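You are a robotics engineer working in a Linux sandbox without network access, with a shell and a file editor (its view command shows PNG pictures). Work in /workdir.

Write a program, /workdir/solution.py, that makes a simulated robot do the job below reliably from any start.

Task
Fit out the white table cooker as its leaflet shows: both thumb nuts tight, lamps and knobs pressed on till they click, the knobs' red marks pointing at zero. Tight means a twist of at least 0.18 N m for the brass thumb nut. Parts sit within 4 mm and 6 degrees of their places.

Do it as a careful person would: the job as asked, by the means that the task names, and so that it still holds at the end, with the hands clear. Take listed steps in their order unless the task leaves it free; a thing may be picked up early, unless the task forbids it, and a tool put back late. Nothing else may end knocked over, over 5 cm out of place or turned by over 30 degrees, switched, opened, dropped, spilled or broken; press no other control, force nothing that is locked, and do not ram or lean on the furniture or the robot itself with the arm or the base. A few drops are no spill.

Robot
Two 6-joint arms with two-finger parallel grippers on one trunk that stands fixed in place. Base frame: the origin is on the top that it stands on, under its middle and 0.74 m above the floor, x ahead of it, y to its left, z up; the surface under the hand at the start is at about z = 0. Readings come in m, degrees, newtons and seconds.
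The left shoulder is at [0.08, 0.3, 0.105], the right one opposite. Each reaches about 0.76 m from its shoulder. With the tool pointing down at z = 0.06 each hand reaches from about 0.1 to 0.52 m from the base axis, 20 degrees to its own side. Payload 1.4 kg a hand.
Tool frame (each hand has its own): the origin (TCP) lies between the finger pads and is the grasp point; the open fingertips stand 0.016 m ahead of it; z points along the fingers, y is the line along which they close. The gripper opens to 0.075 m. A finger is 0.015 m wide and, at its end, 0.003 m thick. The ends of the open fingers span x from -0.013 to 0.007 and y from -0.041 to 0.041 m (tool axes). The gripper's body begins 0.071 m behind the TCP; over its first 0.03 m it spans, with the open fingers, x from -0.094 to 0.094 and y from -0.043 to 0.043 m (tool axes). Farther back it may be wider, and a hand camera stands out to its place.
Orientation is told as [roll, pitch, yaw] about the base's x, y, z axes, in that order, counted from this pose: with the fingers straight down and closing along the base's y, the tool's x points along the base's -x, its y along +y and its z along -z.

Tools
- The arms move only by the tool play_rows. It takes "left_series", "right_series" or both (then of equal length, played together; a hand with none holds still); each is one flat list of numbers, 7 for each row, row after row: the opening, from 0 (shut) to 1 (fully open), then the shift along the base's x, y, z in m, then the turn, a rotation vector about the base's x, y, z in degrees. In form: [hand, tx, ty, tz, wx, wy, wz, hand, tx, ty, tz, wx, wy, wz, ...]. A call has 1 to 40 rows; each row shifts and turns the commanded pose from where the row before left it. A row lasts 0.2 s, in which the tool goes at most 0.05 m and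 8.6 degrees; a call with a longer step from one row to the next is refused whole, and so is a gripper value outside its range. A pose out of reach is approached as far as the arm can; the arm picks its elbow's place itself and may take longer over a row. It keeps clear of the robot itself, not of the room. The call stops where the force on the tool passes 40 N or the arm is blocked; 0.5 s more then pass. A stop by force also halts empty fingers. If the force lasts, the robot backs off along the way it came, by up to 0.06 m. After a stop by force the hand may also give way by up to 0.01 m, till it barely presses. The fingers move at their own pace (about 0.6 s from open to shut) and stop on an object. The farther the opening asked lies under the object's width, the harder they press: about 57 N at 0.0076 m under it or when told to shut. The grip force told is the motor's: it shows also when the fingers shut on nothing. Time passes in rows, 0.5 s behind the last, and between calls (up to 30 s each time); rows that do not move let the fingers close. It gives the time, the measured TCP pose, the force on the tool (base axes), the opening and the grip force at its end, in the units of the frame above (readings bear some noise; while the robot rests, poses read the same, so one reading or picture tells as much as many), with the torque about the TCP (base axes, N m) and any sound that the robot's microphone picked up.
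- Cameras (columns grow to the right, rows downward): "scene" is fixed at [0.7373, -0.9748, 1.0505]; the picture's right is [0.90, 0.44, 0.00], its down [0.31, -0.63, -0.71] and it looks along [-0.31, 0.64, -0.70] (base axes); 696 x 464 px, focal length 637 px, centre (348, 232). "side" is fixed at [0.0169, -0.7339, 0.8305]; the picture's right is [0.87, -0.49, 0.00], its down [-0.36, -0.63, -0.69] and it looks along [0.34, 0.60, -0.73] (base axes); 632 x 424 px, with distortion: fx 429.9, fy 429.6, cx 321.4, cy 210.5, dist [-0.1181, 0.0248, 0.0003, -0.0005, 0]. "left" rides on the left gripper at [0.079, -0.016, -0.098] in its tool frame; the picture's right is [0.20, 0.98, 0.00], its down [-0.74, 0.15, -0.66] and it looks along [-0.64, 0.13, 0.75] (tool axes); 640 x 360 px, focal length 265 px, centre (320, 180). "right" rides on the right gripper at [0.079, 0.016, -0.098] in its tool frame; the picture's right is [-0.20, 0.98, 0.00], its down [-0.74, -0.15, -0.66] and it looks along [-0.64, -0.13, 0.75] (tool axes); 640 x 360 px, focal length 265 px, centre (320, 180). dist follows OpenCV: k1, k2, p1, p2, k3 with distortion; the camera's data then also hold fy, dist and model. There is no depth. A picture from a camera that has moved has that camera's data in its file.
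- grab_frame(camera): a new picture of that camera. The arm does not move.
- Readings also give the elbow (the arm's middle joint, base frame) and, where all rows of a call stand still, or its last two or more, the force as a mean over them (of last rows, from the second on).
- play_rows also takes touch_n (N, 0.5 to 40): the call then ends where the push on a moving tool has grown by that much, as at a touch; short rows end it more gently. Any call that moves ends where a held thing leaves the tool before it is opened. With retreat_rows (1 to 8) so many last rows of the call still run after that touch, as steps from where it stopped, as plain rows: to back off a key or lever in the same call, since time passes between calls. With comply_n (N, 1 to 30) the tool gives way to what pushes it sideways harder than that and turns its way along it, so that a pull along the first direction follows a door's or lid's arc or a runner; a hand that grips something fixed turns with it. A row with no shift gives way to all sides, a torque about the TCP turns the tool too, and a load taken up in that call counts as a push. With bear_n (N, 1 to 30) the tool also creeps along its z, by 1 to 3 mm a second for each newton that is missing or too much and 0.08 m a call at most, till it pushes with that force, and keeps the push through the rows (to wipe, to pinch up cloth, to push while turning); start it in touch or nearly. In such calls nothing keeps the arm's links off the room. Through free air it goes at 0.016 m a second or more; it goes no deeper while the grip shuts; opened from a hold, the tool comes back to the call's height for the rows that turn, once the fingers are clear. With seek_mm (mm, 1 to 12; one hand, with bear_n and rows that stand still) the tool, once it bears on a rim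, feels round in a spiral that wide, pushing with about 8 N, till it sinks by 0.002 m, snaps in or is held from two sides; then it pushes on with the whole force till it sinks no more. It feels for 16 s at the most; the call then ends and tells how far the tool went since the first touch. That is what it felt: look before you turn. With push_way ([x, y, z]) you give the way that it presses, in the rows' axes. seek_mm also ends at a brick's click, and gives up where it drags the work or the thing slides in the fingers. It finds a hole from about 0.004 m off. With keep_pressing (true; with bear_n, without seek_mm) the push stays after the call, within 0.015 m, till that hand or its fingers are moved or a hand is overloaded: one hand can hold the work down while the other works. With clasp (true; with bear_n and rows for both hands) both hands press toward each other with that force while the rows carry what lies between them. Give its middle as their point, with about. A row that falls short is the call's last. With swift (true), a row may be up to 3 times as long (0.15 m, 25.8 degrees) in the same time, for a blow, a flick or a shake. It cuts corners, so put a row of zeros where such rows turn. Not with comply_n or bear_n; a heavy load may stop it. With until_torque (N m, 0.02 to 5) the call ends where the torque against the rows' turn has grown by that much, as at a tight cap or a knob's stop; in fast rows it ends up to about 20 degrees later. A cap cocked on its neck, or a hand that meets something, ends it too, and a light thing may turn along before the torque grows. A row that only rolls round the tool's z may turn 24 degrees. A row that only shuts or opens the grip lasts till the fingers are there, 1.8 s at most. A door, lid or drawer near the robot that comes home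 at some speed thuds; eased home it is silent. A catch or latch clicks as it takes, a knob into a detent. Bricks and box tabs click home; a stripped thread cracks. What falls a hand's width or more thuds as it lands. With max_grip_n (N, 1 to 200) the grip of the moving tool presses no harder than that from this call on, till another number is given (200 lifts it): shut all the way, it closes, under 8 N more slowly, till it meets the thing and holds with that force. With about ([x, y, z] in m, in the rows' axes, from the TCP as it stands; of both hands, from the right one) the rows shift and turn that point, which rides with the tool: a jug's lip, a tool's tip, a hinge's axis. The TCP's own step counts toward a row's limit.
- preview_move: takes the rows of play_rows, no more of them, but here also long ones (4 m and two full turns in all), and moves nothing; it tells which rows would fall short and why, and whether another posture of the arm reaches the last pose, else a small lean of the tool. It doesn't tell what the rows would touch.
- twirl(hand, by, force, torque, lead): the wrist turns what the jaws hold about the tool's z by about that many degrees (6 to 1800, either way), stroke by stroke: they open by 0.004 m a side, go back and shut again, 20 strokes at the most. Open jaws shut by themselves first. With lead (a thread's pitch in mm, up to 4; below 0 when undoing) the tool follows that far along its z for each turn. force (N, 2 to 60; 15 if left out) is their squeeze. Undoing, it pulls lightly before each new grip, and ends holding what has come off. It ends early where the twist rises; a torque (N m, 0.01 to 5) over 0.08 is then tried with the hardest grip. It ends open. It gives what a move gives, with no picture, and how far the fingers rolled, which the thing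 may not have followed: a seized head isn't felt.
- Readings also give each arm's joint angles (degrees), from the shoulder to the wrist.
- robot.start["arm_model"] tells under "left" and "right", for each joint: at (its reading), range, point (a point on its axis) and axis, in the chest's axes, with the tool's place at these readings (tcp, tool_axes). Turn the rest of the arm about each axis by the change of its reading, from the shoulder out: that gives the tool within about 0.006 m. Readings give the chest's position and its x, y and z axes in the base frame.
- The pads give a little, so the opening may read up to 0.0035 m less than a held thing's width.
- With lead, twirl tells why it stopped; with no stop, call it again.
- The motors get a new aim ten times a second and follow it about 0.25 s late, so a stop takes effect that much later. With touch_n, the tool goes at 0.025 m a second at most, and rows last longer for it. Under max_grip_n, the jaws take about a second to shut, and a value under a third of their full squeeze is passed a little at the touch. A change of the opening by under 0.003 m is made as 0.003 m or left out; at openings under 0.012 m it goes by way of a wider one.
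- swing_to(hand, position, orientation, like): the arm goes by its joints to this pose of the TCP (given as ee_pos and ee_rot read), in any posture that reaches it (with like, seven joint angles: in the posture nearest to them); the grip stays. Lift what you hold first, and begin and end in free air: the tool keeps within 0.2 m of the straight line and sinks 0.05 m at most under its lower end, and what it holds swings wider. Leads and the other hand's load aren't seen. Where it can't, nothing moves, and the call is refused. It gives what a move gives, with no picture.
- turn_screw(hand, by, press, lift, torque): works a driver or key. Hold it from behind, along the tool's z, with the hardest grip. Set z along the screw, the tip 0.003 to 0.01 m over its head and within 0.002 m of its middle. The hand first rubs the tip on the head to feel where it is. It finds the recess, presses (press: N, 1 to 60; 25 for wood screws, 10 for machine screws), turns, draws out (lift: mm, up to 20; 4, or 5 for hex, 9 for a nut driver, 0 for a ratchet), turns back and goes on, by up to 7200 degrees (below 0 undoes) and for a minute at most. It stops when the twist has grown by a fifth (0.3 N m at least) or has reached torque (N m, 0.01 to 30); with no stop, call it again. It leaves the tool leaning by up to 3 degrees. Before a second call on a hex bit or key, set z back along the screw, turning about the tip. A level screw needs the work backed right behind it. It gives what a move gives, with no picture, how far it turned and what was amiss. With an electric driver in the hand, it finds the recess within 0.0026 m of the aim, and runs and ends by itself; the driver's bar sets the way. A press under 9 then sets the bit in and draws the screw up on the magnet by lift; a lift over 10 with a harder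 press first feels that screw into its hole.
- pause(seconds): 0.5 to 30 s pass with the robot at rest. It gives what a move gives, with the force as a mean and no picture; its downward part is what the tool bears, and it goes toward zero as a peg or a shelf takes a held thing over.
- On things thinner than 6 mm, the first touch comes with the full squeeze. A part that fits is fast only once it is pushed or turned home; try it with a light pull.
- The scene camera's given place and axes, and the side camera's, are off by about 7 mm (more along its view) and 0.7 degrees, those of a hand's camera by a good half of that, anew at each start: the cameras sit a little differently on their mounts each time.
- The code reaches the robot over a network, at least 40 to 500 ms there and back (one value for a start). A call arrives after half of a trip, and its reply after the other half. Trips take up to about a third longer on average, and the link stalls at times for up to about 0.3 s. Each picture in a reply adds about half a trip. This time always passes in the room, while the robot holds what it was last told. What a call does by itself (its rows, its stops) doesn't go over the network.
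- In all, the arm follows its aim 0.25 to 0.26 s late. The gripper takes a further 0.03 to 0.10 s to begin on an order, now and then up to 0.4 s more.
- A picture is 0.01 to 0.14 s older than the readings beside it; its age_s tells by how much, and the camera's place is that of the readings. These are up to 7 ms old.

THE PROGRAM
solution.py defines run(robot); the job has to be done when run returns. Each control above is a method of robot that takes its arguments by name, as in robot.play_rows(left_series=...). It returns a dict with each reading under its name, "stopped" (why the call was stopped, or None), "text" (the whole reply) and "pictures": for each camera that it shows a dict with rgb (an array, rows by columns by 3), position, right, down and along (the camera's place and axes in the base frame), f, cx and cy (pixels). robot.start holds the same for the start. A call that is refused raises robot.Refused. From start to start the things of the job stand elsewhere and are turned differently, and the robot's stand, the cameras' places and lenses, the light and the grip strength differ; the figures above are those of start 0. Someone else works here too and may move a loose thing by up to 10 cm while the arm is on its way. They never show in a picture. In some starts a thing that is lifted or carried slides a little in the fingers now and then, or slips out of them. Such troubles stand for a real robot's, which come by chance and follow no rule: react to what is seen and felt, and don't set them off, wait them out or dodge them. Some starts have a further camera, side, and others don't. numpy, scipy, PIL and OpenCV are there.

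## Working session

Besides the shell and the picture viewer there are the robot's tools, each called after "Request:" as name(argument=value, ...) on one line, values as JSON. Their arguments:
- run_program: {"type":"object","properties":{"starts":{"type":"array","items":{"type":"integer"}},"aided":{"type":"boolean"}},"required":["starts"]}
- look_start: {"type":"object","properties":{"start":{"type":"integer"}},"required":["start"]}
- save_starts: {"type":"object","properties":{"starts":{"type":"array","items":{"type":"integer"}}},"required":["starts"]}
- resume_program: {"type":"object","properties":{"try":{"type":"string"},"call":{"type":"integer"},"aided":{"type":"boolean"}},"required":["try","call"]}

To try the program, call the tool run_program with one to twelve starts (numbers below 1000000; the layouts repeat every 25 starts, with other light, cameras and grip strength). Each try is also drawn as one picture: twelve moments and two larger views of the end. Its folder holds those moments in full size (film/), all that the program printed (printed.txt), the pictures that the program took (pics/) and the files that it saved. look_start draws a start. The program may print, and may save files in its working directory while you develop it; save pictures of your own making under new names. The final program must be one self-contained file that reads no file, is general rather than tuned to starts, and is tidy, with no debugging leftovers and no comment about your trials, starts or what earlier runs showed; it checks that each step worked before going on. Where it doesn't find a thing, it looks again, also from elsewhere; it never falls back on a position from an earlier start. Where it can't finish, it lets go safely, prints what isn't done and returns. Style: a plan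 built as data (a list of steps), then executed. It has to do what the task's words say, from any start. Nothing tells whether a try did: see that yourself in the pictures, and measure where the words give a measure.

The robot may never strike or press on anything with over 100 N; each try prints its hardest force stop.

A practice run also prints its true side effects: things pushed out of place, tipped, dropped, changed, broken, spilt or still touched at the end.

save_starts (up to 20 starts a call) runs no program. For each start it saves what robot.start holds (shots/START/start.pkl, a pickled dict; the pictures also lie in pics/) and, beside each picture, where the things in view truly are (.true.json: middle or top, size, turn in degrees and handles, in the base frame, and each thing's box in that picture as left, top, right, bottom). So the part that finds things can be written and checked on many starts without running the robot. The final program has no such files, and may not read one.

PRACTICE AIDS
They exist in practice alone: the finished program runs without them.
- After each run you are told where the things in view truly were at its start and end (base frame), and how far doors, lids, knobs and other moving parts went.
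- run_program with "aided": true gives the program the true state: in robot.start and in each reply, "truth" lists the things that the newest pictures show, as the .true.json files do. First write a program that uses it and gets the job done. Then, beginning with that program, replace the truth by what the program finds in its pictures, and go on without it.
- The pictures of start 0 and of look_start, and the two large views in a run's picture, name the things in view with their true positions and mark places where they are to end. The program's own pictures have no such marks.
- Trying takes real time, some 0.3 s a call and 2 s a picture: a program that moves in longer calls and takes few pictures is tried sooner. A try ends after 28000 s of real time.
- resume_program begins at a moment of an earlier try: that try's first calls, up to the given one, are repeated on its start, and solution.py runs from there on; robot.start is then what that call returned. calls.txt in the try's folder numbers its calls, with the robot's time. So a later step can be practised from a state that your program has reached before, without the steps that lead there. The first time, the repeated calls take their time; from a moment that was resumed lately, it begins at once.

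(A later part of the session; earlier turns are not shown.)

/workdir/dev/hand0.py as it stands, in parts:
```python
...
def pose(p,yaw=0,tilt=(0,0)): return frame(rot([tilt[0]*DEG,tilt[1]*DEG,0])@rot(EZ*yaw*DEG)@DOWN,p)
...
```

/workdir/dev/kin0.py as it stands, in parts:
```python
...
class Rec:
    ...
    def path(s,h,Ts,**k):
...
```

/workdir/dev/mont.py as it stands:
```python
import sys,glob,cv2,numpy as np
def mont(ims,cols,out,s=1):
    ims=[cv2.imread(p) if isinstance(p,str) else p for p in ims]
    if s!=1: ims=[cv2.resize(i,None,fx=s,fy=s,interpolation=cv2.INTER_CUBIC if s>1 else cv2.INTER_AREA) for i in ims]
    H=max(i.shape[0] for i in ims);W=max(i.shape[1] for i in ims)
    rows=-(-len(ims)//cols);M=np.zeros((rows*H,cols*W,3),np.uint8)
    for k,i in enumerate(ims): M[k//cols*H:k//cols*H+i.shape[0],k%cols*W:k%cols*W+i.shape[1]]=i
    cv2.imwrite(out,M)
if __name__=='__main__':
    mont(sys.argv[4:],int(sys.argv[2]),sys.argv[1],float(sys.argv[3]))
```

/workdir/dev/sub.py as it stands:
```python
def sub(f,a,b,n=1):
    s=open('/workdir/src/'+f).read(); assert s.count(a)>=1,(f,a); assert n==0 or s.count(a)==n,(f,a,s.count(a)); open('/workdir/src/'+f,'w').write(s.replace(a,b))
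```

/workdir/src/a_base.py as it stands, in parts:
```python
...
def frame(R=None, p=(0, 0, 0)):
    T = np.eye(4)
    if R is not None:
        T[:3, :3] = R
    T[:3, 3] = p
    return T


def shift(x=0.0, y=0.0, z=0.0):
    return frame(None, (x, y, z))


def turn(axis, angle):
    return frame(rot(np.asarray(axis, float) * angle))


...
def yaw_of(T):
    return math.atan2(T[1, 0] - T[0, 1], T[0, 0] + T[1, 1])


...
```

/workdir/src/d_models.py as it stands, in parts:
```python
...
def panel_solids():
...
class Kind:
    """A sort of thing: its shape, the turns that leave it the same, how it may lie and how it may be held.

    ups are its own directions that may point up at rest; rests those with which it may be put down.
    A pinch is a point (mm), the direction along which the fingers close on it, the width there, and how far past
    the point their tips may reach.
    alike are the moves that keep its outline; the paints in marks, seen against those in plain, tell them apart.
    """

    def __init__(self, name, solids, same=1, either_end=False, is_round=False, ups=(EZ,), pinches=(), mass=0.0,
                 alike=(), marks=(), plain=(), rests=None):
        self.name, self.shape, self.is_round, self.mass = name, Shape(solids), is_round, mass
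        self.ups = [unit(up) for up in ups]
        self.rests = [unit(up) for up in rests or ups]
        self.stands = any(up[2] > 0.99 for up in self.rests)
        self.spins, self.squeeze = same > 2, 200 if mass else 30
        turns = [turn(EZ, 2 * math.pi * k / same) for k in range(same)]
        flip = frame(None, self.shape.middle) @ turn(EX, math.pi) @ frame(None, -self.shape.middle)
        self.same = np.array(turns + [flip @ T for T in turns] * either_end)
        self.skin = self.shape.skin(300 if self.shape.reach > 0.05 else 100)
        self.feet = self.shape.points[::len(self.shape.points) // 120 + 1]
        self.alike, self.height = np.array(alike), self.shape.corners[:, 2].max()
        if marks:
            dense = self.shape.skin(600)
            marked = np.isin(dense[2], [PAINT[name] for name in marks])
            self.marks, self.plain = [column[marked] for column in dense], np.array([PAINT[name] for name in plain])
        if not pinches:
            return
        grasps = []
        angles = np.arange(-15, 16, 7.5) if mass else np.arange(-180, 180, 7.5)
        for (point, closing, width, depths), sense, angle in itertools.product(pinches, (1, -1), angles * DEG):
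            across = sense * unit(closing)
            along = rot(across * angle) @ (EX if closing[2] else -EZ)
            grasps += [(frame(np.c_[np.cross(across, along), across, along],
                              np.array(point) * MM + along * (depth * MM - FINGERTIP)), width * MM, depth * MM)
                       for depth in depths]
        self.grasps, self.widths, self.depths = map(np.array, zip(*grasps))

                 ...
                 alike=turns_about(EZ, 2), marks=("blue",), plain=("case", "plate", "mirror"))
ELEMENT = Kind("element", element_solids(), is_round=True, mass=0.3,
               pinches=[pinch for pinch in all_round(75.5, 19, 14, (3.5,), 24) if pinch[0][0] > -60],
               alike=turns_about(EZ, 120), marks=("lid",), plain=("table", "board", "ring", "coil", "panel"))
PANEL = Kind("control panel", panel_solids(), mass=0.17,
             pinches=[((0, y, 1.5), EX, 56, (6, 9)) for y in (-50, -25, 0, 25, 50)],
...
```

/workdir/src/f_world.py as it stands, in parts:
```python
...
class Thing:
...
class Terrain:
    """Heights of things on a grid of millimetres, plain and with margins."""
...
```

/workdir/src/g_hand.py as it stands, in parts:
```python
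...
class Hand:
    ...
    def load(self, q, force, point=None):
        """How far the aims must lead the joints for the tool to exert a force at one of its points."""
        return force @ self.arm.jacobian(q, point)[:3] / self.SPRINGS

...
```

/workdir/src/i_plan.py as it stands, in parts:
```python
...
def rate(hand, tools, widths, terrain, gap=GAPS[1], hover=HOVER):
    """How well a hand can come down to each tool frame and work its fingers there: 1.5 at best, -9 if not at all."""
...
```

```bash
cd /workdir; cat src/b_arm.py; cat src/g_hand.py
```

```text
# ------------------------------------------------------------------------------------------------
# Arm geometry, and the errors that lie between its readings and its true pose
# ------------------------------------------------------------------------------------------------

DOWN = np.diag([-1.0, 1.0, -1.0])
JOINT_LOW = np.array([-140, -60, -60, -178, -86, -118]) * DEG
JOINT_HIGH = np.array([140, 118, 85, -2, 88, 118]) * DEG
FARTHEST_INWARD = 78 * DEG
SHOULDER_OUT, UPPER_ARM, FOREARM, FOREARM_RISE, WRIST_DROP = 0.02, 0.264, 0.245, 0.06, 0.074
WRIST_TO_TCP = np.array([0.044, 0.0, 0.1663])
LINK_MASS = (1.47, 0.98, 0.47, 0.4, 0.75)


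def about_axis(k, angle):
    """Rotation matrices about coordinate axis k, for an array of angles."""
    R = np.zeros(np.shape(angle) + (3, 3))
    i, j = (k + 1) % 3, (k + 2) % 3
    R[..., k, k] = 1
    R[..., i, i] = R[..., j, j] = np.cos(angle)
    R[..., j, i] = np.sin(angle)
    R[..., i, j] = -R[..., j, i]
    return R


class Arm:
    """Joint angles are as the motors read them; true poses are in the frame of the work."""

    BASE, OFFSET, SAG, PLAY, MOUNT = slice(0, 6), slice(6, 12), slice(12, 18), slice(18, 24), slice(24, 30)
    TYPICAL = np.r_[np.zeros(12), np.array([0.04, 0.04, 0.045, 0.45, 0.7, 0.5]) * DEG,
                    np.array([-0.17, -0.05, -0.04, -0.03, -0.06, -0.04]) * DEG, np.zeros(6)]
    SPREAD = np.r_[0.03, 0.03, 0.01, np.array([1.2, 1.2, 4]) * DEG, np.full(6, 2.2 * DEG),
                   np.array([0.001, 0.02, 0.025, 0.22, 0.35, 0.4]) * DEG, np.full(6, 0.05 * DEG),
                   np.full(3, 4 * MM), np.full(3, 0.35 * DEG)]

    def __init__(self, shoulder, mount):
        self.shoulder, self.mount_drawn = np.array(shoulder), mount
        self.side = np.sign(self.shoulder[1])
        self.error, self.doubt = self.TYPICAL.copy(), np.diag(self.SPREAD ** 2)
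        self.white = np.ones(3, np.float32)

    def chain(self, q):
        """Tool frames as read, with the point and axis of each joint, for an array of postures."""
        q = np.asarray(q)
        pitch = np.cumsum(q[..., 1:4], -1)
        heading = about_axis(2, q[..., 0])
        upper, fore, wrist = (heading @ about_axis(1, pitch[..., k]) for k in range(3))
        roll = wrist @ about_axis(0, q[..., 4])
        first = self.shoulder + 0 * heading[..., 0]
        second = first + SHOULDER_OUT * heading[..., 0]
        third = second + UPPER_ARM * upper[..., 2]
        fourth = third + FOREARM * fore[..., 0] + FOREARM_RISE * fore[..., 2]
        centre = fourth - WRIST_DROP * wrist[..., 2]
        T = np.zeros(q.shape[:-1] + (4, 4))
        T[..., :3, :3] = roll @ about_axis(2, q[..., 5]) @ DOWN
        T[..., :3, 3] = centre + T[..., :3, :3] @ WRIST_TO_TCP
        T[..., 3, 3] = 1
        across = heading[..., 1]
        return (T, np.stack([first, second, third, fourth, centre, centre], -2),
                np.stack([heading[..., 2], across, across, across, wrist[..., 0], roll[..., 2]], -2))

    def solve(self, T):
        """Joint angles for an array of tool frames as read; NaN beyond the arm's length."""
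        R = T[..., :3, :3]
        centre = T[..., :3, 3] - R @ WRIST_TO_TCP - self.shoulder
        heading = np.arctan2(centre[..., 1], centre[..., 0])
        M = about_axis(2, -heading) @ R @ DOWN
        pitch = np.arctan2(M[..., 0, 2], M[..., 2, 2])
        out = np.hypot(centre[..., 0], centre[..., 1]) - SHOULDER_OUT + WRIST_DROP * np.sin(pitch)
        up = centre[..., 2] + WRIST_DROP * np.cos(pitch)
        fore = math.hypot(FOREARM, FOREARM_RISE)
        cosine = (out ** 2 + up ** 2 - UPPER_ARM ** 2 - fore ** 2) / (2 * UPPER_ARM * fore)
        bend = np.arccos(np.where(np.abs(cosine) < 1, cosine, np.nan))
        lean = np.arctan2(out, up) - np.arctan2(fore * np.sin(bend), UPPER_ARM + fore * np.cos(bend))
        elbow = bend - math.atan2(FOREARM, FOREARM_RISE)
        return np.stack([heading, lean, elbow, pitch - lean - elbow, -np.arcsin(np.clip(M[..., 1, 2], -1, 1)),
                         np.arctan2(M[..., 1, 0], M[..., 1, 1])], -1)

    def weight_torque(self, q):
        T, points, axes = self.chain(q)
        middles = [points[..., 1:3, :].mean(-2), points[..., 2:4, :].mean(-2), points[..., 4, :], points[..., 4, :],
                   T[..., :3, 3] + T[..., :3, :3] @ np.array([-0.03, 0, -0.1])]
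        torque = np.zeros(np.shape(q))
        for link, (mass, middle) in enumerate(zip(LINK_MASS, middles)):
            lever = middle[..., None, :] - points
            torque[..., :link + 2] += 9.81 * mass * (lever[..., 0] * axes[..., 1]
                                                     - lever[..., 1] * axes[..., 0])[..., :link + 2]
        return torque

    def bend(self, q, way):
        return self.error[self.OFFSET] + self.error[self.SAG] * self.weight_torque(q) + self.error[self.PLAY] * way

    @property
    def base(self):
        return moved(frame(None, self.shoulder), self.error[self.BASE]) @ frame(None, -self.shoulder)

    @property
    def mount(self):
        return moved(self.mount_drawn, self.error[self.MOUNT])

    def tool(self, q, way=0):
        """True tool frames; way tells in which sense each joint moved last."""
        return self.base @ self.chain(q + self.bend(q, way))[0]

    def posture(self, T, way=0):
        """Joint readings at which the tool truly is at T."""
        q = self.solve(inv(self.base) @ T)
        return q - self.bend(q - self.error[self.OFFSET], way)

    def jacobian(self, q, point=None):
        """Shift of a point (the TCP by default) and turn of the tool, for each joint's turn."""
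        T, points, axes = self.chain(q)
        spot = T[:3, 3] if point is None else apply(T, point)
        return np.vstack([np.cross(axes, spot - points).T, axes.T])

    def slopes(self, q, way, point=None):
        """The jacobian of the true arm."""
        return np.kron(np.eye(2), self.base[:3, :3]) @ self.jacobian(q + self.bend(q, way), point)

    def camera_slopes(self, q, way):
        """The true camera frame and its change with each of the errors."""
        T = self.tool(q, way)
        C = T @ self.mount
        by_base = np.eye(6)
        by_base[:3, 3:] = np.cross(np.eye(3), C[:3, 3] - apply(self.base, self.shoulder)).T
        by_joint = self.slopes(q, way, self.mount[:3, 3])
        return C, np.hstack([by_base, by_joint, by_joint * self.weight_torque(q), by_joint * way,
                             np.kron(np.eye(2), T[:3, :3])])

    def calibrate(self, sightings, mounts=()):
        """Fits the errors to lists of (q, way, camera frame, information) and of (mount frame, information)."""
        for _ in range(5):
            H = np.diag(self.SPREAD ** -2.0)
            g = H @ (self.TYPICAL - self.error)
            for q, way, seen, information in sightings:
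                C, slopes = self.camera_slopes(q, way)
                H += slopes.T @ information @ slopes
                g += slopes.T @ information @ gap(seen, C)
            for seen, information in mounts:
                H[self.MOUNT, self.MOUNT] += information
                g[self.MOUNT] += information @ gap(seen, self.mount)
            self.error = self.error + np.linalg.solve(H, g)
        self.doubt = np.linalg.inv(H)

    def room(self, q):
        """How far the joints are from their limits, and the arm from the robot's pole, for an array of postures."""
        room = np.minimum(np.minimum(q - JOINT_LOW, JOINT_HIGH - q).min(-1), FARTHEST_INWARD + self.side * q[..., 0])
        return np.nan_to_num(room, nan=-1)


# ------------------------------------------------------------------------------------------------
# Moving a hand
# ------------------------------------------------------------------------------------------------

class Trouble(Exception):
    """Something did not go as planned; what is known has been updated, and the step may be tried again."""


FAULTS = Trouble, ValueError, IndexError


def gripper_points():
    """Points of the fingertips and of the rest of the hand; the last column tells with which finger they move."""
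    tips, rest = [], []
    for z in (16, 13, 10, 7, 3, -1, -5, -10, -15, -20, -27, -34, -42, -50, -58, -66):
        front, back, thick, thin = (np.interp(-z, -FINGER[:, 0], FINGER[:, k]) for k in range(1, 5))
        for x in np.linspace(back, front, int((front - back) / (3.8 if z > -22 else 9)) + 2):
            for s, y in itertools.product((1, -1), (0, np.interp(x, (back, front), (thin, thick)) + 0.3)):
                (tips if z > -22 else rest).append((x, s * y, z, s))
    rest += [(x, y, -69, 0) for x in np.linspace(-94, 24, 12) for y in np.linspace(-44, 44, 9)]
    rest += [(79 + x, y, -98 + z, 0) for x in (-15, 0, 15) for y in (-31, -16, 0, 16, 31) for z in (-14, 14)]
    rest += [(-44 + 50 * math.cos(a), 50 * math.sin(a), z, 0) for a in np.arange(12) * 30 * DEG for z in (-100, -170)]
    return np.array(tips) * [MM, MM, MM, 1], np.array(rest) * [MM, MM, MM, 1]


TIP_POINTS, BODY_POINTS = gripper_points()


def headroom(points, tools, widths, terrain, layer):
    """For each tool frame, the least height of these points of the hand above a layer of the terrain."""
    X = points[:, :3] @ np.swapaxes(tools[:, :3, :3], 1, 2) + tools[:, None, :3, 3]
    X += points[:, 3:] * (tools[:, :3, 1] * np.reshape(widths, (-1, 1)) / 2)[:, None]
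    return (X[..., 2] - layer[terrain.cell(X)]).min(1)


class Hand:
    """Drives one arm in its joints, making up for their friction and their steady errors."""

    FRICTION = np.array([0.24, 0.62, 0.45, 0.36, 0.40, 0.38]) * DEG
    SPRINGS = np.array([80.0, 80, 80, 10, 10, 10])
    FULL_WIDTH = 75 * MM
    FARTHEST = 0.45

    def __init__(self, robot, name):
        self.robot, self.name, self.side = robot, name, 1 if name == "left" else -1
        mount = inv(self.read_pose(robot.start)) @ camera_frame(robot.start["pictures"][name])
        self.arm, self.snaps = Arm([0.06, 0.3 * self.side, 0.105], mount), 0
        self.note(robot.start)
        self.sent, self.bias, self.way = self.q.copy(), np.zeros(6), np.zeros(6)
        self.opening, self.adrift = 1.0, True
        self.held = self.in_hand = self.as_gripped = self.held_width = None
        self.parked = False
        if TRACE: self.log = []

    def read_pose(self, reply):
        R = Rotation.from_euler("xyz", reply[self.name + "_ee_rot"], degrees=True).as_matrix()
        return frame(R @ DOWN, reply[self.name + "_ee_pos"])

    def note(self, reply):
        self.reply = reply
        self.q = self.arm.solve(self.read_pose(reply))
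        self.width = reply[self.name + "_grip_width"]
        self.torque = reply[self.name + "_moment"][2]
        self.snaps += str(reply.get("heard")).count("snap") - str(reply.get("heard")).count("pop")
        if TRACE and reply.get("heard"): trace("HEARD", reply["heard"])

    @property
    def tool(self):
        return self.arm.tool(self.q, self.way)

    def view(self):
        picture = self.robot.grab_frame(camera=self.name)["pictures"][self.name]
        return View(self.arm, picture, self.way, self.width)

    def lose_track(self):
        """After a stop, the commanded pose is only known to be near the measured one."""
        self.sent, self.adrift = self.q + self.bias, True

    def regain_track(self):
        """In free air: commands the present pose outright, so that the commanded pose is known again."""
        T = self.arm.chain(self.q + self.bias)[0]
        angles = Rotation.from_matrix(T[:3, :3] @ DOWN).as_euler("xyz", degrees=True)
        try:
            self.sent = self.q + self.bias
            self.note(self.robot.swing_to(hand=self.name, position=T[:3, 3].tolist(), orientation=angles.tolist(),
                                          like=list(self.reply[self.name + "_joint angles"])))
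        except self.robot.Refused:
            pass
        self.adrift = False

    def play(self, aims, **options):
        """Plays a row for each aim of the motors, and more where a step is too long."""
        aims = np.clip(aims, JOINT_LOW - 1.5 * DEG, JOINT_HIGH + 1.5 * DEG)
        frames = self.arm.chain(np.array([self.sent, *aims]))[0]
        rows = []
        for step in map(gap, frames[1:], frames):
            parts = int(max(norm(step[:3]) / 0.048, norm(step[3:]) / (8.3 * DEG))) + 1
            rows += [[self.opening, *step[:3] / parts, *step[3:] / DEG / parts]] * parts
        if not np.isfinite(rows).all():
            raise Trouble("a pose is out of reach")
        self.parked = False
        for first in range(0, len(rows), 40):
            try:
                self.note(self.robot.play_rows(**{self.name + "_series": np.ravel(rows[first:first + 40]).tolist()},
                                               **options))
                stopped = self.reply["stopped"]
            except self.robot.Refused as refusal:
                stopped = str(refusal)
            if stopped:
                self.lose_track()
                raise Trouble(f"the {self.name} arm was stopped: {stopped}")
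        self.sent = aims[-1]

    def load(self, q, force, point=None):
        """How far the aims must lead the joints for the tool to exert a force at one of its points."""
        return force @ self.arm.jacobian(q, point)[:3] / self.SPRINGS

    def weight(self, q):
        if not self.held or not self.held.kind.mass:
            return 0
        return self.load(q, 9.81 * self.held.kind.mass * EZ, apply(self.in_hand, self.held.kind.shape.middle))

    @property
    def idle(self):
        """The aims under which the joints stay where they are and the tool presses on nothing."""
        return self.q + self.bias + self.weight(self.q)

    def follow(self, path, pace=1.0, last=0.1, heed=1.2 * DEG, bear=0.0, **options):
        """Runs along postures, easing in and out and bearing down by some newtons.

        It learns from where it ends, unless a joint misses by more than heed, which is put down to a touch.
        """
        if not len(path):
            return
        path = np.array([self.q, *np.clip(path, JOINT_LOW, JOINT_HIGH)])
        frames = self.arm.chain(path)[0]
        steps = np.array(list(map(gap, frames[1:], frames))) if np.isfinite(path).all() else None
        if steps is None:
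            raise Trouble("a pose is out of reach")
        sizes = np.maximum(np.linalg.norm(steps[:, :3], axis=1) / 0.036, np.linalg.norm(steps[:, 3:], axis=1) / 0.11)
        length = np.r_[0, np.cumsum(sizes + 1e-6)]
        marks, step = [length[-1]], last
        while marks[-1] > 0:
            marks.append(marks[-1] - step)
            step = min(pace, step + 0.25, 0.25 + 0.5 * marks[-1])
        aims, trailing = [], self.q
        for mark in marks[-2::-1]:
            q = np.array([np.interp(mark, length, column) for column in path.T])
            trailing = trailing.clip(q - 0.1 * DEG, q + 0.1 * DEG)
            sense = (q - trailing) / (0.1 * DEG)
            self.way = np.where(np.abs(sense) > 0.9, np.sign(sense), self.way)
            aims.append(q + sense * self.FRICTION + self.bias + self.weight(q) + self.load(q, -bear * EZ))
        self.play(aims, **options)
        miss = path[-1] - self.q
        if TRACE: self.log.append((path[-1].copy(), miss.copy(), self.bias.copy(), sense.copy(), heed, last, path[-1] - path[0]))
        if np.abs(miss).max() < heed:
            self.bias = self.bias + miss - 0.65 * miss.clip(-0.35 * DEG, 0.35 * DEG)
        if np.abs(self.bias).max() > 2.5 * DEG:
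            if TRACE: trace("BIAS RESET", self.bias / DEG)
            self.bias = np.zeros(6)
            self.lose_track()

    def line(self, start, end, count=8):
        """Postures along a straight line of the tool, without its start."""
        step = gap(end, start)
        return self.arm.posture(np.array([moved(start, step * (k + 1) / count) for k in range(count)]), self.way)

    def rise(self, start, height):
        """Postures straight up from a tool frame, as far as the joints allow."""
        path = self.line(start, shift(z=height) @ start)
        return path[:np.argmin(np.r_[self.arm.room(path) > 0.5 * DEG, False])]

    def clearance(self, tools, terrain, width=None):
        """Least height of the hand, and of what it holds, above the terrain with its margins."""
        width = width or max(self.width, self.opening * self.FULL_WIDTH)
        room = headroom(np.vstack([TIP_POINTS[::3], BODY_POINTS]), tools, width, terrain, terrain.cruise)
        if not self.held:
            return room
        X = apply(self.in_hand, np.vstack([self.held.kind.skin[0], self.held.kind.shape.points[::8]]))
        return np.minimum(room, headroom(np.c_[X, X[:, 0] * 0], tools, width, terrain, terrain.wide))

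    def arch(self, start, end, terrain, margin):
        """Postures from one to another, with the shoulder leaning back as far as it takes to pass over things."""
        share = np.r_[0, np.linspace(0, 1, 12 + int(np.abs(end - start).max() / (4 * DEG))), 1]
        path = start + (end - start) * share[:, None]
        if self.held:
            tools = self.arm.tool(path)
            chord = tools[0, 0, 3] + (tools[-1, 0, 3] - tools[0, 0, 3]) * share
            tools[:, 0, 3] = np.minimum(tools[:, 0, 3], np.maximum(chord, self.FARTHEST))
            drawn_in = self.arm.posture(tools)
            path = np.where((self.arm.room(drawn_in) > 0)[:, None], drawn_in, path)
        for _ in range(12):
            tools = self.arm.tool(path)
            short = (margin - self.clearance(tools, terrain))[1:-1].clip(0, 0.03)
            if short.max() < 2 * MM:
                return path
            lever = np.linalg.norm(tools[1:-1, :2, 3] - self.arm.shoulder[:2], axis=1)
            back = ndimage.maximum_filter1d(short / np.maximum(lever, 0.2), 5)
            path[1:-1, 1] -= np.maximum(back, ndimage.uniform_filter1d(back, 7))
        return None

    def travel(self, goal, terrain, drop=0.0, margin=12 * MM, **options):
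        """Goes up clear of things, over them, and straight down by drop to a tool frame."""
        here = self.tool
        low = margin - self.clearance(here[None], terrain)[0]
        if self.adrift:
            if low > 0:
                self.follow(self.rise(here, low + 5 * MM))
            self.regain_track()
            here, low = self.tool, 0
        up = self.rise(here, low + 3 * MM) if low > 0 else np.zeros((0, 6))
        end = self.arm.posture(goal, self.way)
        drop = max(drop, margin + 3 * MM - self.clearance(goal[None], terrain)[0])
        down = np.vstack([self.rise(goal, drop)[::-1], end]) if drop > 0 else end[None]
        start = up[-1] if len(up) else self.q
        over = self.arch(start, down[0], terrain, margin)
        if over is None:
            halves = [self.arch(a, b, terrain, margin) for a, b in ((start, self.ready()), (self.ready(), down[0]))]
            if any(half is None for half in halves):
                raise Trouble("there is no free way for the arm")
            over = np.vstack(halves)
        self.follow(np.vstack([up, over, down]), heed=math.inf, **options)

    def move(self, goal, **options):
        self.follow(self.line(self.tool, goal), **options)

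    def lift(self, height):
        """Goes straight up, out of touch with things."""
        self.follow(self.rise(self.tool, height), last=0.25, heed=0)

    def park(self, terrain):
        if not self.parked:
            self.travel(self.arm.tool(self.ready(20)), terrain, last=0.3)
            self.parked = True

    def ready(self, heading=0.0):
        return np.array([heading * self.side, 8, 0, -10, 0, 0]) * DEG

    def set_opening(self, width, **options):
        self.opening = float(np.clip(width / self.FULL_WIDTH, 0, 1))
        self.play([self.sent], **options)

    def push(self, force, rocking=0.0):
        """Builds up a downward force on the fingertips, and then lets a sideways one go twice round."""
        aim = self.idle + self.load(self.q, -force * EZ, FINGERTIP * EZ)
        ways = [rot(EZ * angle * DEG) @ EX for angle in range(0, 720, 30)] if rocking else []
        self.play([self.sent + (aim - self.sent) * share for share in (1 / 3, 2 / 3, 1)]
                  + [aim + self.load(self.q, rocking * way, FINGERTIP * EZ) for way in ways] + [aim])

    def twist(self, start, angle):
        """Turns the tool to an angle from a frame, about the upright between its fingertips."""
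        about = shift(*apply(start, (FINGERTIP - 4 * MM) * EZ))
        self.move(about @ turn(EZ, angle) @ inv(about) @ start, heed=0)

    def lean_for(self, drop, point):
        """The turn of the shoulder alone that lowers a point of the tool by so much."""
        return np.eye(6)[1] * drop / -self.arm.slopes(self.q, self.way, point)[2, 1]

    def poise(self, tool, point, height):
        """Comes down from above to where the shoulder alone would lower the tool by height to a frame."""
        poised = self.arm.tool(self.arm.posture(tool, self.way) - self.lean_for(height, point), self.way)
        top = shift(z=15 * MM) @ poised
        up = self.rise(self.tool, top[2, 3] - self.tool[2, 3]) if top[2, 3] > self.tool[2, 3] + 8 * MM else []
        self.follow([*up, *self.line(top, poised)])

    def ease_off(self, point, height):
        """Raises a point of the tool to a height by the shoulder alone, so that the other joints stay as they are."""
        aim = self.idle - np.eye(6)[1] * self.FRICTION
        for _ in range(4):
            short = height - apply(self.tool, point)[2]
            if short < 3 * MM:
                break
            aim = aim - self.lean_for(short, point)
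            self.play([aim, aim])
            self.way[1] = -1

    def dab(self, tool, point, past, yaw_matters):
        """From just above a tool frame: shakes the wrist into line, then lowers the tool past it by the shoulder.

        The dying shake leaves the wrist's joints at their aims, where friction would stop them short.
        """
        miss = np.r_[apply(tool, point) - apply(self.tool, point), gap(tool, self.tool)[3:]]
        weights = 1 / np.array([0.1 * MM, 0.1 * MM, 0.1 * MM, 2 * DEG, 2 * DEG, (0.2 if yaw_matters else 2) * DEG])
        wrist, shoulder = np.array([0, 0, 0, 1, 1, 1]), np.eye(6)[1]
        slopes = self.arm.slopes(self.q, self.way, point) * (wrist + shoulder)
        turns = np.linalg.lstsq(slopes * weights[:, None], miss * weights, rcond=None)[0]
        lined_up, lean = self.idle + turns * wrist, turns * shoulder + self.lean_for(past, point)
        self.play([lined_up + wrist * angle * DEG for angle in (1.3, -1.0, 0.75, -0.55, 0.35, -0.15)]
                  + [lined_up + shoulder * self.FRICTION + lean * share for share in (0.45, 0.75, 1)])
        self.way = self.way * (1 - wrist - shoulder) + shoulder

    def sink(self, point, depth):
        """Aims a point of the tool lower, by the shoulder alone."""
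        self.play([self.sent + self.lean_for(depth, point)])

    def viewpoints(self, points, count, terrain, taken=(), nearest=0.13, margin=25 * MM, variety=0.0):
        """Tool frames from which these points are best told apart in depth, given the views already taken."""
        rng = np.random.default_rng(len(taken) + count)
        n, mount = 2500, self.arm.mount
        tools = np.tile(np.eye(4), (n, 1, 1))
        tools[:, :3, :3] = (Rotation.from_rotvec(rng.normal(0, 0.3, (n, 3)) * [1, 1, 0]).as_matrix()
                            @ about_axis(2, rng.uniform(-math.pi, math.pi, n)) @ DOWN)
        sight = unit(np.c_[rng.uniform(-0.4, 0.4, n), rng.uniform(-0.35, -0.1, n), np.ones(n)])
        seen = apply(mount, sight * rng.uniform(nearest, nearest + 0.1, (n, 1)))
        tools[:, :3, 3] = points[rng.integers(len(points), size=n)] - np.einsum("nij,nj->ni", tools[:, :3, :3], seen)
        tools = tools[self.arm.room(self.arm.posture(tools)) > 3 * DEG][:500]
        tools = tools[self.clearance(tools, terrain, self.FULL_WIDTH) > margin][:250]
        cameras = np.array([view.frame for view in taken] + list(tools @ mount)).reshape(-1, 4, 4)
        sight = points - cameras[:, None, :3, 3]
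        local = sight @ cameras[:, :3, :3]
        u, v = (local[..., k] / np.maximum(local[..., 2], 1e-3) for k in (0, 1))
        shown = (np.abs(u) < 1.05) & (v > -0.55) & (v < np.where(np.abs(u) < 0.75, 0.08, 0.5))
        rays = unit(sight)
        for back in (8, 16, 28, 45):
            X = points - rays * back * MM
            shown &= X[..., 2] > terrain.height(X)
        weight = shown * np.abs(rays[..., 2]) / np.maximum(np.sum(sight ** 2, -1), nearest ** 2) ** 1.5 * 0.2 ** 3
        gain = weight[..., None, None] * (np.eye(3) - rays[..., :, None] * rays[..., None, :])
        known, gain = gain[:len(taken)].sum(0) + 0.08 * np.eye(3), gain[len(taken):]
        postures, chosen = self.arm.posture(tools), []
        for _ in range(min(count, len(tools))):
            before = np.array([self.q] + [view.q for view in taken] + list(postures[chosen]))
            novelty = np.linalg.norm((postures[:, None] - before) * [0.5, 0.5, 0.5, 1, 2, 0.4], axis=2).min(1)
            chosen.append(np.argmax(np.log(np.linalg.det(known + gain)).mean(1) + variety * novelty))
            known = known + gain[chosen[-1]]
        chosen.sort(key=lambda k: postures[k, 5] * np.sign(-self.q[5]))
        return list(tools[chosen])
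```

```bash
cd /workdir; export OMP_NUM_THREADS=1; cat > dev/r9.py <<'E'
from lib import *
import glob
seen={}
for f in sorted(glob.glob('runs/02[0-5]_start*/ck_13.pkl')):
    s=int(f.split('start')[1].split('/')[0])
    try: job,_=pickle.load(open(f,'rb'))
    except Exception as e: print(f,e); continue
    th=[t for t in job.things if t.kind is PANEL][0]
    print(f,s%25,'pan',(job.pan.pose[:2,3]/MM).round(),round(yaw_of(job.pan.pose)/DEG,1),'panel',(th.pose[:2,3]/MM).round(),round(yaw_of(th.pose)/DEG,1))
E
python3 dev/r9.py | sort -k2 -n
```

```text
runs/022_start100/ck_13.pkl 0 pan [330.   4.] -2.9 panel [127.   3.] -1.1
runs/022_start101/ck_13.pkl 1 pan [341.  59.] -0.9 panel [135.  23.] -5.0
runs/025_start126/ck_13.pkl 1 pan [336.  52.] -0.4 panel [130.  14.] -4.5
runs/022_start102/ck_13.pkl 2 pan [323.  -1.] -1.5 panel [128.   5.] -1.5
runs/022_start103/ck_13.pkl 3 pan [334.  19.] 3.4 panel [136.   2.] 2.7
runs/022_start104/ck_13.pkl 4 pan [325.  34.] -0.7 panel [127.  15.] -3.2
runs/025_start129/ck_13.pkl 4 pan [342.  29.] -0.7 panel [143.  10.] -3.4
runs/022_start105/ck_13.pkl 5 pan [315.  -6.] 1.5 panel [120. -11.] 1.5
runs/025_start130/ck_13.pkl 5 pan [318. -10.] 0.9 panel [123. -13.] 1.0
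runs/022_start106/ck_13.pkl 6 pan [330.   5.] -0.2 panel [134.   4.] -0.5
runs/022_start107/ck_13.pkl 7 pan [327.  -1.] 0.1 panel [132.  -1.] 0.0
runs/022_start108/ck_13.pkl 8 pan [341.  -8.] 0.4 panel [137. -26.] 5.1
runs/024_start109/ck_13.pkl 9 pan [327. -19.] -2.6 panel [132. -11.] -2.7
runs/024_start110/ck_13.pkl 10 pan [323. -20.] -1.7 panel [128. -14.] -1.7
runs/024_start111/ck_13.pkl 11 pan [339.  -5.] -2.5 panel [141.  33.] -1.9
runs/024_start112/ck_13.pkl 12 pan [321.  -4.] -0.4 panel [126.  -2.] -0.4
runs/024_start113/ck_13.pkl 13 pan [331.   4.] 1.6 panel [136.  -2.] 1.6
runs/024_start114/ck_13.pkl 14 pan [328. -13.] 0.8 panel [131. -10.] 2.6
runs/024_start115/ck_13.pkl 15 pan [350. -12.] -1.0 panel [142.  -3.] -0.3
runs/024_start116/ck_13.pkl 16 pan [341.   5.] 2.4 panel [131.   2.] -1.0
runs/024_start117/ck_13.pkl 17 pan [357.  26.] 0.7 panel [142.  -7.] 7.9
runs/025_start143/ck_13.pkl 18 pan [324. -10.] -2.8 panel [129.  -1.] -2.8
runs/025_start119/ck_13.pkl 19 pan [321.   5.] -3.6 panel [128.   8.] -3.9
runs/025_start120/ck_13.pkl 20 pan [316.  -3.] 1.7 panel [121.  -9.] 1.7
runs/025_start121/ck_13.pkl 21 pan [360.  17.] -4.1 panel [140.  30.] -6.4
runs/025_start122/ck_13.pkl 22 pan [331.   1.] 0.1 panel [126.  18.] -2.7
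runs/025_start123/ck_13.pkl 23 pan [325.  -2.] 1.0 panel [125.  -6.] -2.1
runs/025_start124/ck_13.pkl 24 pan [336.  -1.] -3.4 panel [147.  10.] -3.1
```

```bash
cd /workdir; export OMP_NUM_THREADS=1; cat dev/lib.py; cat > dev/r10.py <<'E'
from lib import *
import sys,copy
np.set_printoptions(linewidth=200,suppress=True)
job,_=pickle.load(open('runs/025_start121/ck_13.pkl','rb'));slot=PANEL_SLOT;th=[t for t in job.things if t.kind is PANEL][0]
rest=[t for t in job.things if t.kind is REST][0]
def grasps(ys,angles,depths=(6,9)):
    out=[];meta=[]
    for y,sense,a,d in itertools.product(ys,(1,-1),angles,depths):
        across=sense*EX;along=rot(across*a*DEG)@(-EZ)
        out.append(frame(np.c_[np.cross(across,along),across,along],np.array([0,y,1.5])*MM+along*(d*MM-FINGERTIP)));meta.append((y,sense,a,d))
    return np.array(out),np.array(meta)
G,meta=grasps((-75,-50,-25,0,25,50,75),np.arange(-37.5,38,7.5))
rng=np.random.default_rng(0)
pan0=job.pan.pose.copy();fitted=[(t,inv(pan0)@t.pose) for t in job.things if t.slot]
fixed=[t for t in job.things if t.kind in (BENCH,STAND)]
res=[]
for n in range(int(sys.argv[1])):
    px=rng.uniform(315,365);pan=shift(px*MM,rng.uniform(-25,60)*MM)@turn(EZ,rng.uniform(-4.5,4.5)*DEG)
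    pose=shift(min(rng.uniform(120,150),px-193)*MM,rng.uniform(-30,35)*MM,24*MM)@turn(EZ,rng.uniform(-8,8)*DEG)
    things=fixed+[Thing(PAN,pan),Thing(REST,shift(z=-24*MM)@pose)]+[Thing(t.kind,pan@T) for t,T in fitted]
    ter=Terrain(things);best=[]
    Q=[]
    for h in job.hands:
        h.arm.error=h.arm.TYPICAL.copy();h.arm.error[6:12]=rng.normal(0,2*DEG,6);h.arm.error[5]=rng.normal(0,1.5*DEG)
        g=rate(h,pan@slot.place@G,56*MM,ter,hover=slot.engage+20*MM)
        r=rate(h,pose@G,56*MM,ter)
        Q.append(np.minimum(g,r))
    Q=np.array(Q)
    row=[Q[:,(np.abs(meta[:,0])<=y)&(np.abs(meta[:,2])<=a)].max() for y,a in ((50,15),(50,22.5),(50,30),(50,37.5),(75,15),(75,30),(25,30),(0,30))]
    res.append(row)
    if row[0]<0: print((pan[:2,3]/MM).round(),round(yaw_of(pan)/DEG,1),(pose[:2,3]/MM).round(),round(yaw_of(pose)/DEG,1),np.round(row,2))
res=np.array(res);print((res<-2).mean(0),(res<0).mean(0),(res<.5).mean(0))
E
time python3 dev/r10.py 300
```

```text
# loads the src modules into one namespace
import traceback,sys,glob,pickle,json,time,os; sys.path.insert(0,'/workdir/dev')
from mont import mont
for _f in sorted(glob.glob('/workdir/src/[a-z]_*.py')): exec(compile(open(_f).read(),_f,'exec'))
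np.set_printoptions(precision=3,suppress=True,linewidth=170)
def bgr(i): return np.ascontiguousarray(i[...,::-1])
KINDS={k.name:k for k in [PAN,BOARD,RACK,REST,STAND,BENCH,*PARTS]}
def _kind(n): return KINDS[n]
SLOTS={s[1].name:s[1] for s in PLAN}
def _step(n): return SLOTS[n]
Kind.__reduce__=lambda s:(_kind,(s.name,))
Slot.__reduce__=lambda s:(_step,(s.name,))
Hand.__getstate__=lambda s:{k:v for k,v in s.__dict__.items() if k not in('robot',)}
DEV=type('D',(),dict(out=None,n=0,robot=None))
def mmdeg(s): return '['+' '.join('%.1f'%v for v in np.asarray(s)[:3]/MM)+' | '+' '.join('%.1f'%v for v in np.asarray(s)[3:]/DEG)+']'
def trace(*a):
    print('%4d'%(DEV.robot.n if DEV.robot else 0),*a,file=DEV.out or sys.stdout,flush=True)
def draw(view,things,s=1,col=(0,255,0)):
    im=bgr((view.image*view.arm.white).clip(0,255).astype(np.uint8))
    if s!=1: im=cv2.resize(im,None,fx=s,fy=s,interpolation=cv2.INTER_CUBIC)
    for th in things:
        sh,T=th.kind.shape,th.pose
        k=sh.outline(apply(inv(T),view.eye))[0];X=apply(T,sh.points[k]);X=X[(X-view.eye)@view.frame[:3,2]>.02]
        for u in (view.project(X)+.5)*s-.5:
            if 0<=u[0]<im.shape[1]-1 and 0<=u[1]<im.shape[0]-1: im[int(u[1]+.5),int(u[0]+.5)]=col
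    return im
def crop(w,things,X,half=.03,size=300):
    u=w.project(np.array(X));s=size/2/(half/max((X-w.eye)@w.frame[:3,2],.02)*w.focal)
    im=cv2.warpAffine(bgr((w.image*w.arm.white).clip(0,255).astype(np.uint8)),np.array([[s,0,size/2-u[0]*s],[0,s,size/2-u[1]*s]]),(size,size),flags=cv2.INTER_CUBIC)
    for th in things:
        sh,T=th.kind.shape,th.pose
        for p in (w.project(apply(T,sh.points[sh.outline(apply(inv(T),w.eye))[0]]))-u)*s+size/2:
            if 0<=p[0]<size-1 and 0<=p[1]<size-1: im[int(p[1]+.5),int(p[0]+.5)]=(0,255,0)
    return im
def show(view,things,close=True):
    if not DEV.out: return ''
    DEV.n+=1;os.makedirs('dbg',exist_ok=True)
    im=crop(view,things,things[0].middle,things[0].kind.shape.reach+.014,280) if close and things[0].kind.shape.reach<.05 else draw(view,things)
    cv2.putText(im,str(DEV.n),(3,14),0,.5,(0,255,255),1);cv2.imwrite('dbg/%d.jpg'%DEV.n,im,[cv2.IMWRITE_JPEG_QUALITY,92]);return '#%d'%DEV.n
def wrap(angle, period=2 * math.pi): return (angle + period / 2) % period - period / 2
[316. -14.] 1.5 [123.  10.] -1.9 [-9.    0.67  0.67  0.67  0.61  0.67  0.37 -9.  ]
[354.  27.] -2.8 [124.   3.] 5.0 [-9.    0.66  0.66  0.66  0.61  0.66  0.35 -9.  ]
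[321.  32.] -4.4 [125.  -3.] -1.9 [-9.    0.67  0.67  0.67  0.61  0.67  0.37 -9.  ]
[324.  15.] 4.4 [120.  -6.] -2.7 [-9.    0.67  0.67  0.67  0.8   0.8   0.37 -9.  ]
[333.  26.] -4.3 [125.   5.] 1.8 [-9.    0.67  0.67  0.67  0.61  0.67  0.37 -9.  ]
[360.  51.] 3.4 [128.  -4.] 0.1 [-9.   -9.    0.37  0.37  0.61  0.61  0.17 -9.  ]
[360.  40.] 3.5 [129. -27.] 6.5 [-9.    0.35  0.35  0.35 -9.    0.37  0.35 -9.  ]
[320.  24.] 3.0 [121.  17.] -4.8 [-9.   -9.    0.37  0.37 -9.    0.37 -9.   -9.  ]
[349.  42.] 3.4 [122. -29.] -3.7 [-9.   -9.    0.37  0.37 -9.    0.37 -9.   -9.  ]
[365. -17.] 0.2 [127.  15.] -0.5 [-9.    0.67  0.67  0.67  0.54  0.67  0.37 -9.  ]
[324.  35.] -1.0 [131.  13.] 2.4 [-9.    0.67  0.67  0.67  0.61  0.67  0.37 -9.  ]
[319.  32.] 1.9 [126.  23.] 6.6 [-9.    0.66  0.66  0.66  0.61  0.66 -9.   -9.  ]
[327.  12.] 0.2 [123.  15.] 2.7 [-9.    0.67  0.67  0.67  0.61  0.67  0.37 -9.  ]
[357.  57.] -3.6 [122. -28.] 1.3 [-9.    0.66  0.66  0.66 -9.    0.66  0.35  0.35]
[317. -16.] -4.4 [124.   8.] -1.4 [-9.    0.67  0.67  0.67  0.61  0.67  0.37 -9.  ]
[353.  47.] 2.3 [130.   5.] -3.0 [-9.    0.67  0.67  0.67  0.61  0.67  0.37  0.26]
[359.  45.] 3.9 [127.  -1.] 4.9 [-9.    0.38  0.38  0.38 -9.    0.38  0.35 -9.  ]
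[330.  55.] 3.6 [122. -20.] 3.0 [-9.    0.66  0.66  0.66  0.6   0.66  0.35 -9.  ]
[315.  30.] 3.4 [122. -23.] -4.1 [-9.    0.67  0.67  0.67  0.61  0.67  0.37 -9.  ]
[0.063 0.01  0.    0.    0.017 0.    0.01  0.073] [0.063 0.01  0.    0.    0.017 0.    0.01  0.073] [0.07  0.017 0.017 0.017 0.017 0.013 0.067 0.17 ]
real	0m22.069s
user	0m21.761s
sys	0m0.270s
```

```bash
cd /workdir; export OMP_NUM_THREADS=1; python3 - <<'E'
import sys; sys.path.insert(0,'dev')
from sub import sub
sub('d_models.py','''    the point their tips may reach.
''','''    the point their tips may reach. lean is how far from upright the fingers may come at it, in degrees.
''')
sub('d_models.py','''                 alike=(), marks=(), plain=(), rests=None):''','''                 alike=(), marks=(), plain=(), rests=None, lean=180):''')
sub('d_models.py','''        angles = np.arange(-15, 16, 7.5) if mass else np.arange(-180, 180, 7.5)
''','''        angles = np.arange(-lean, min(lean + 1, 180), 7.5)
''')
sub('d_models.py','''is_round=True, mass=0.3,''','''is_round=True, mass=0.3, lean=15,''')
sub('d_models.py','''panel_solids(), mass=0.17,''','''panel_solids(), mass=0.17, lean=30,''')
E
grep -n "press right knob" -A40 runs/025_start126/trace.txt | grep -v "pan sup\|in hand\|marks\|track" | cut -c1-190 | head -90
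```

```text
728: 824 ===== 25 press right knob try 1 t 1864 real 3156
730- 829 push 8 0 [-0.1 -3.2 -3.3 | -0.9 -0.0 -0.4] [2.0, 0.5, 8.0]
731- 830 push 14 0 [-0.9 -4.5 -5.8 | -1.3 -0.2 -0.4] [1.4, 0.9, 14.6]
732- 831 push 19 0 [-1.4 -5.4 -6.9 | -1.6 0.1 -0.4] [-2.5, -0.5, 19.1]
733- 832 push 23 0 [-2.1 -6.1 -8.8 | -1.9 0.5 -0.4] [-1.0, 0.1, 22.6]
734- 833 push 15 3 [-0.9 -5.6 -6.4 | -1.5 -0.2 -0.5] [-0.8, 1.2, 15.0]
735- 834 TROUBLE the right arm was stopped: stopped in row 5 (right hand): the force on the tool passed its limit at 40 N (the readings are from after the stop); the commanded pose is now th
736: 834 ===== 25 press right knob try 2 t 1892 real 3217
738- 840 push 8 0 [-0.6 0.0 -4.8 | -0.5 0.2 0.2] [-2.0, 0.4, 7.1]
739- 841 push 14 0 [-1.4 0.1 -6.4 | -0.8 0.2 0.3] [-0.2, 0.1, 14.0]
740- 842 push 19 0 [-2.3 -0.2 -7.2 | -1.1 0.4 0.3] [-0.1, -1.0, 19.9]
741- 843 push 23 0 [-3.4 -1.5 -9.7 | -1.5 0.7 0.2] [-1.4, 0.2, 22.6]
742- 844 push 15 3 [-1.7 -0.4 -6.7 | -1.2 0.1 0.0] [-0.8, -0.4, 16.1]
743- 845 push 20 5 [-2.3 0.0 -7.5 | -1.9 0.0 0.2] [-0.7, -0.6, 20.0]
744- 846 push 27 0 [-4.3 -1.2 -12.8 | -2.9 0.6 0.3] [0.1, -0.9, 26.7]
745- 847 push 25 6 [-4.1 -1.3 -12.4 | -3.6 0.1 0.4] [-0.9, -0.5, 25.9]
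748- 850 CHECK right knob [0.4 0.4 -1.8 | 0.0 -0.0 7.1]
752- 856 CHECK right knob [0.8 -0.8 -4.0 | -0.1 -0.0 7.3]
756- 856 CHECK right knob [0.8 -0.8 -4.0 | -0.1 -0.0 7.4]
760- 856 CHECK right knob [0.9 -2.6 -3.9 | 0.1 -0.0 5.9]
763- 860 push 8 0 [-1.1 0.3 -1.8 | -0.2 -0.3 0.2] [1.1, 0.0, 8.2]
764- 861 push 14 0 [-1.5 -0.7 -3.1 | -0.5 -0.3 0.1] [-0.1, -0.3, 12.3]
765- 862 push 19 0 [-2.3 -0.8 -4.1 | -0.8 -0.2 0.3] [0.3, -0.6, 18.9]
766- 863 push 23 0 [-4.3 -1.3 -6.7 | -1.1 -0.2 0.3] [-1.0, -0.3, 21.9]
767- 864 push 15 3 [-2.3 -0.2 -3.2 | -0.6 -1.1 0.2] [-0.3, -0.5, 17.2]
768- 865 push 20 5 [-3.4 -0.7 -4.4 | -1.2 -1.1 0.1] [-0.7, -1.3, 18.9]
769- 866 push 27 0 [-4.7 -2.6 -10.1 | -1.9 -0.5 0.1] [-1.2, -0.4, 27.2]
770- 867 push 25 6 [-3.9 -3.5 -10.6 | -2.4 -0.6 0.0] [-1.5, -0.8, 25.1]
773- 870 CHECK right knob [0.7 0.2 -1.0 | 0.0 0.0 11.8]
--
817: 902 ===== 25 press right knob try 3 t 2026 real 3520
819- 906 push 8 0 [-0.0 -0.5 -2.4 | -0.9 -0.3 0.1] [-0.3, 0.3, 5.8]
820- 907 push 14 0 [-0.6 -1.5 -4.5 | -1.6 -0.5 0.2] [0.3, -0.5, 13.0]
821- 908 push 19 0 [-1.5 -1.7 -5.7 | -2.1 -0.5 0.2] [-0.3, -0.8, 18.1]
822- 909 push 23 0 [-2.0 -2.1 -6.7 | -2.6 -0.6 0.3] [-0.7, -0.7, 21.9]
823- 910 HEARD snap
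824- 910 push 15 3 [-0.5 -1.8 -5.1 | -2.5 -1.0 0.2] [-0.5, -0.1, 14.0]
827- 913 CHECK right knob [0.3 -0.3 -0.3 | 0.0 -0.0 -0.1]
831- 919 CHECK right knob [1.0 -1.7 -2.8 | -0.1 -0.0 -0.1]
835- 919 CHECK right knob [0.8 -1.2 -2.4 | -0.0 -0.0 0.2]
839- 919 CHECK right knob [0.8 -2.9 -2.5 | 0.1 -0.1 -1.6]
841- 919 ===== 26 point right knob try 1 t 2060 real 3589
844- 925 CHECK right knob [0.7 -3.1 -2.4 | 0.1 -0.0 -1.4]
848- 925 CHECK right knob [0.7 -0.5 -1.6 | -0.0 -0.0 0.5]
852- 925 CHECK right knob [0.7 -0.7 -2.3 | -0.1 -0.0 -0.2]
854- 925 MARK OFF 0.1
855- 925 ===== 27 fit left knob try 1 t 2071 real 3605
856- 925 plan knob ['-9.00 right', '1.42 left'] tilt 0
```

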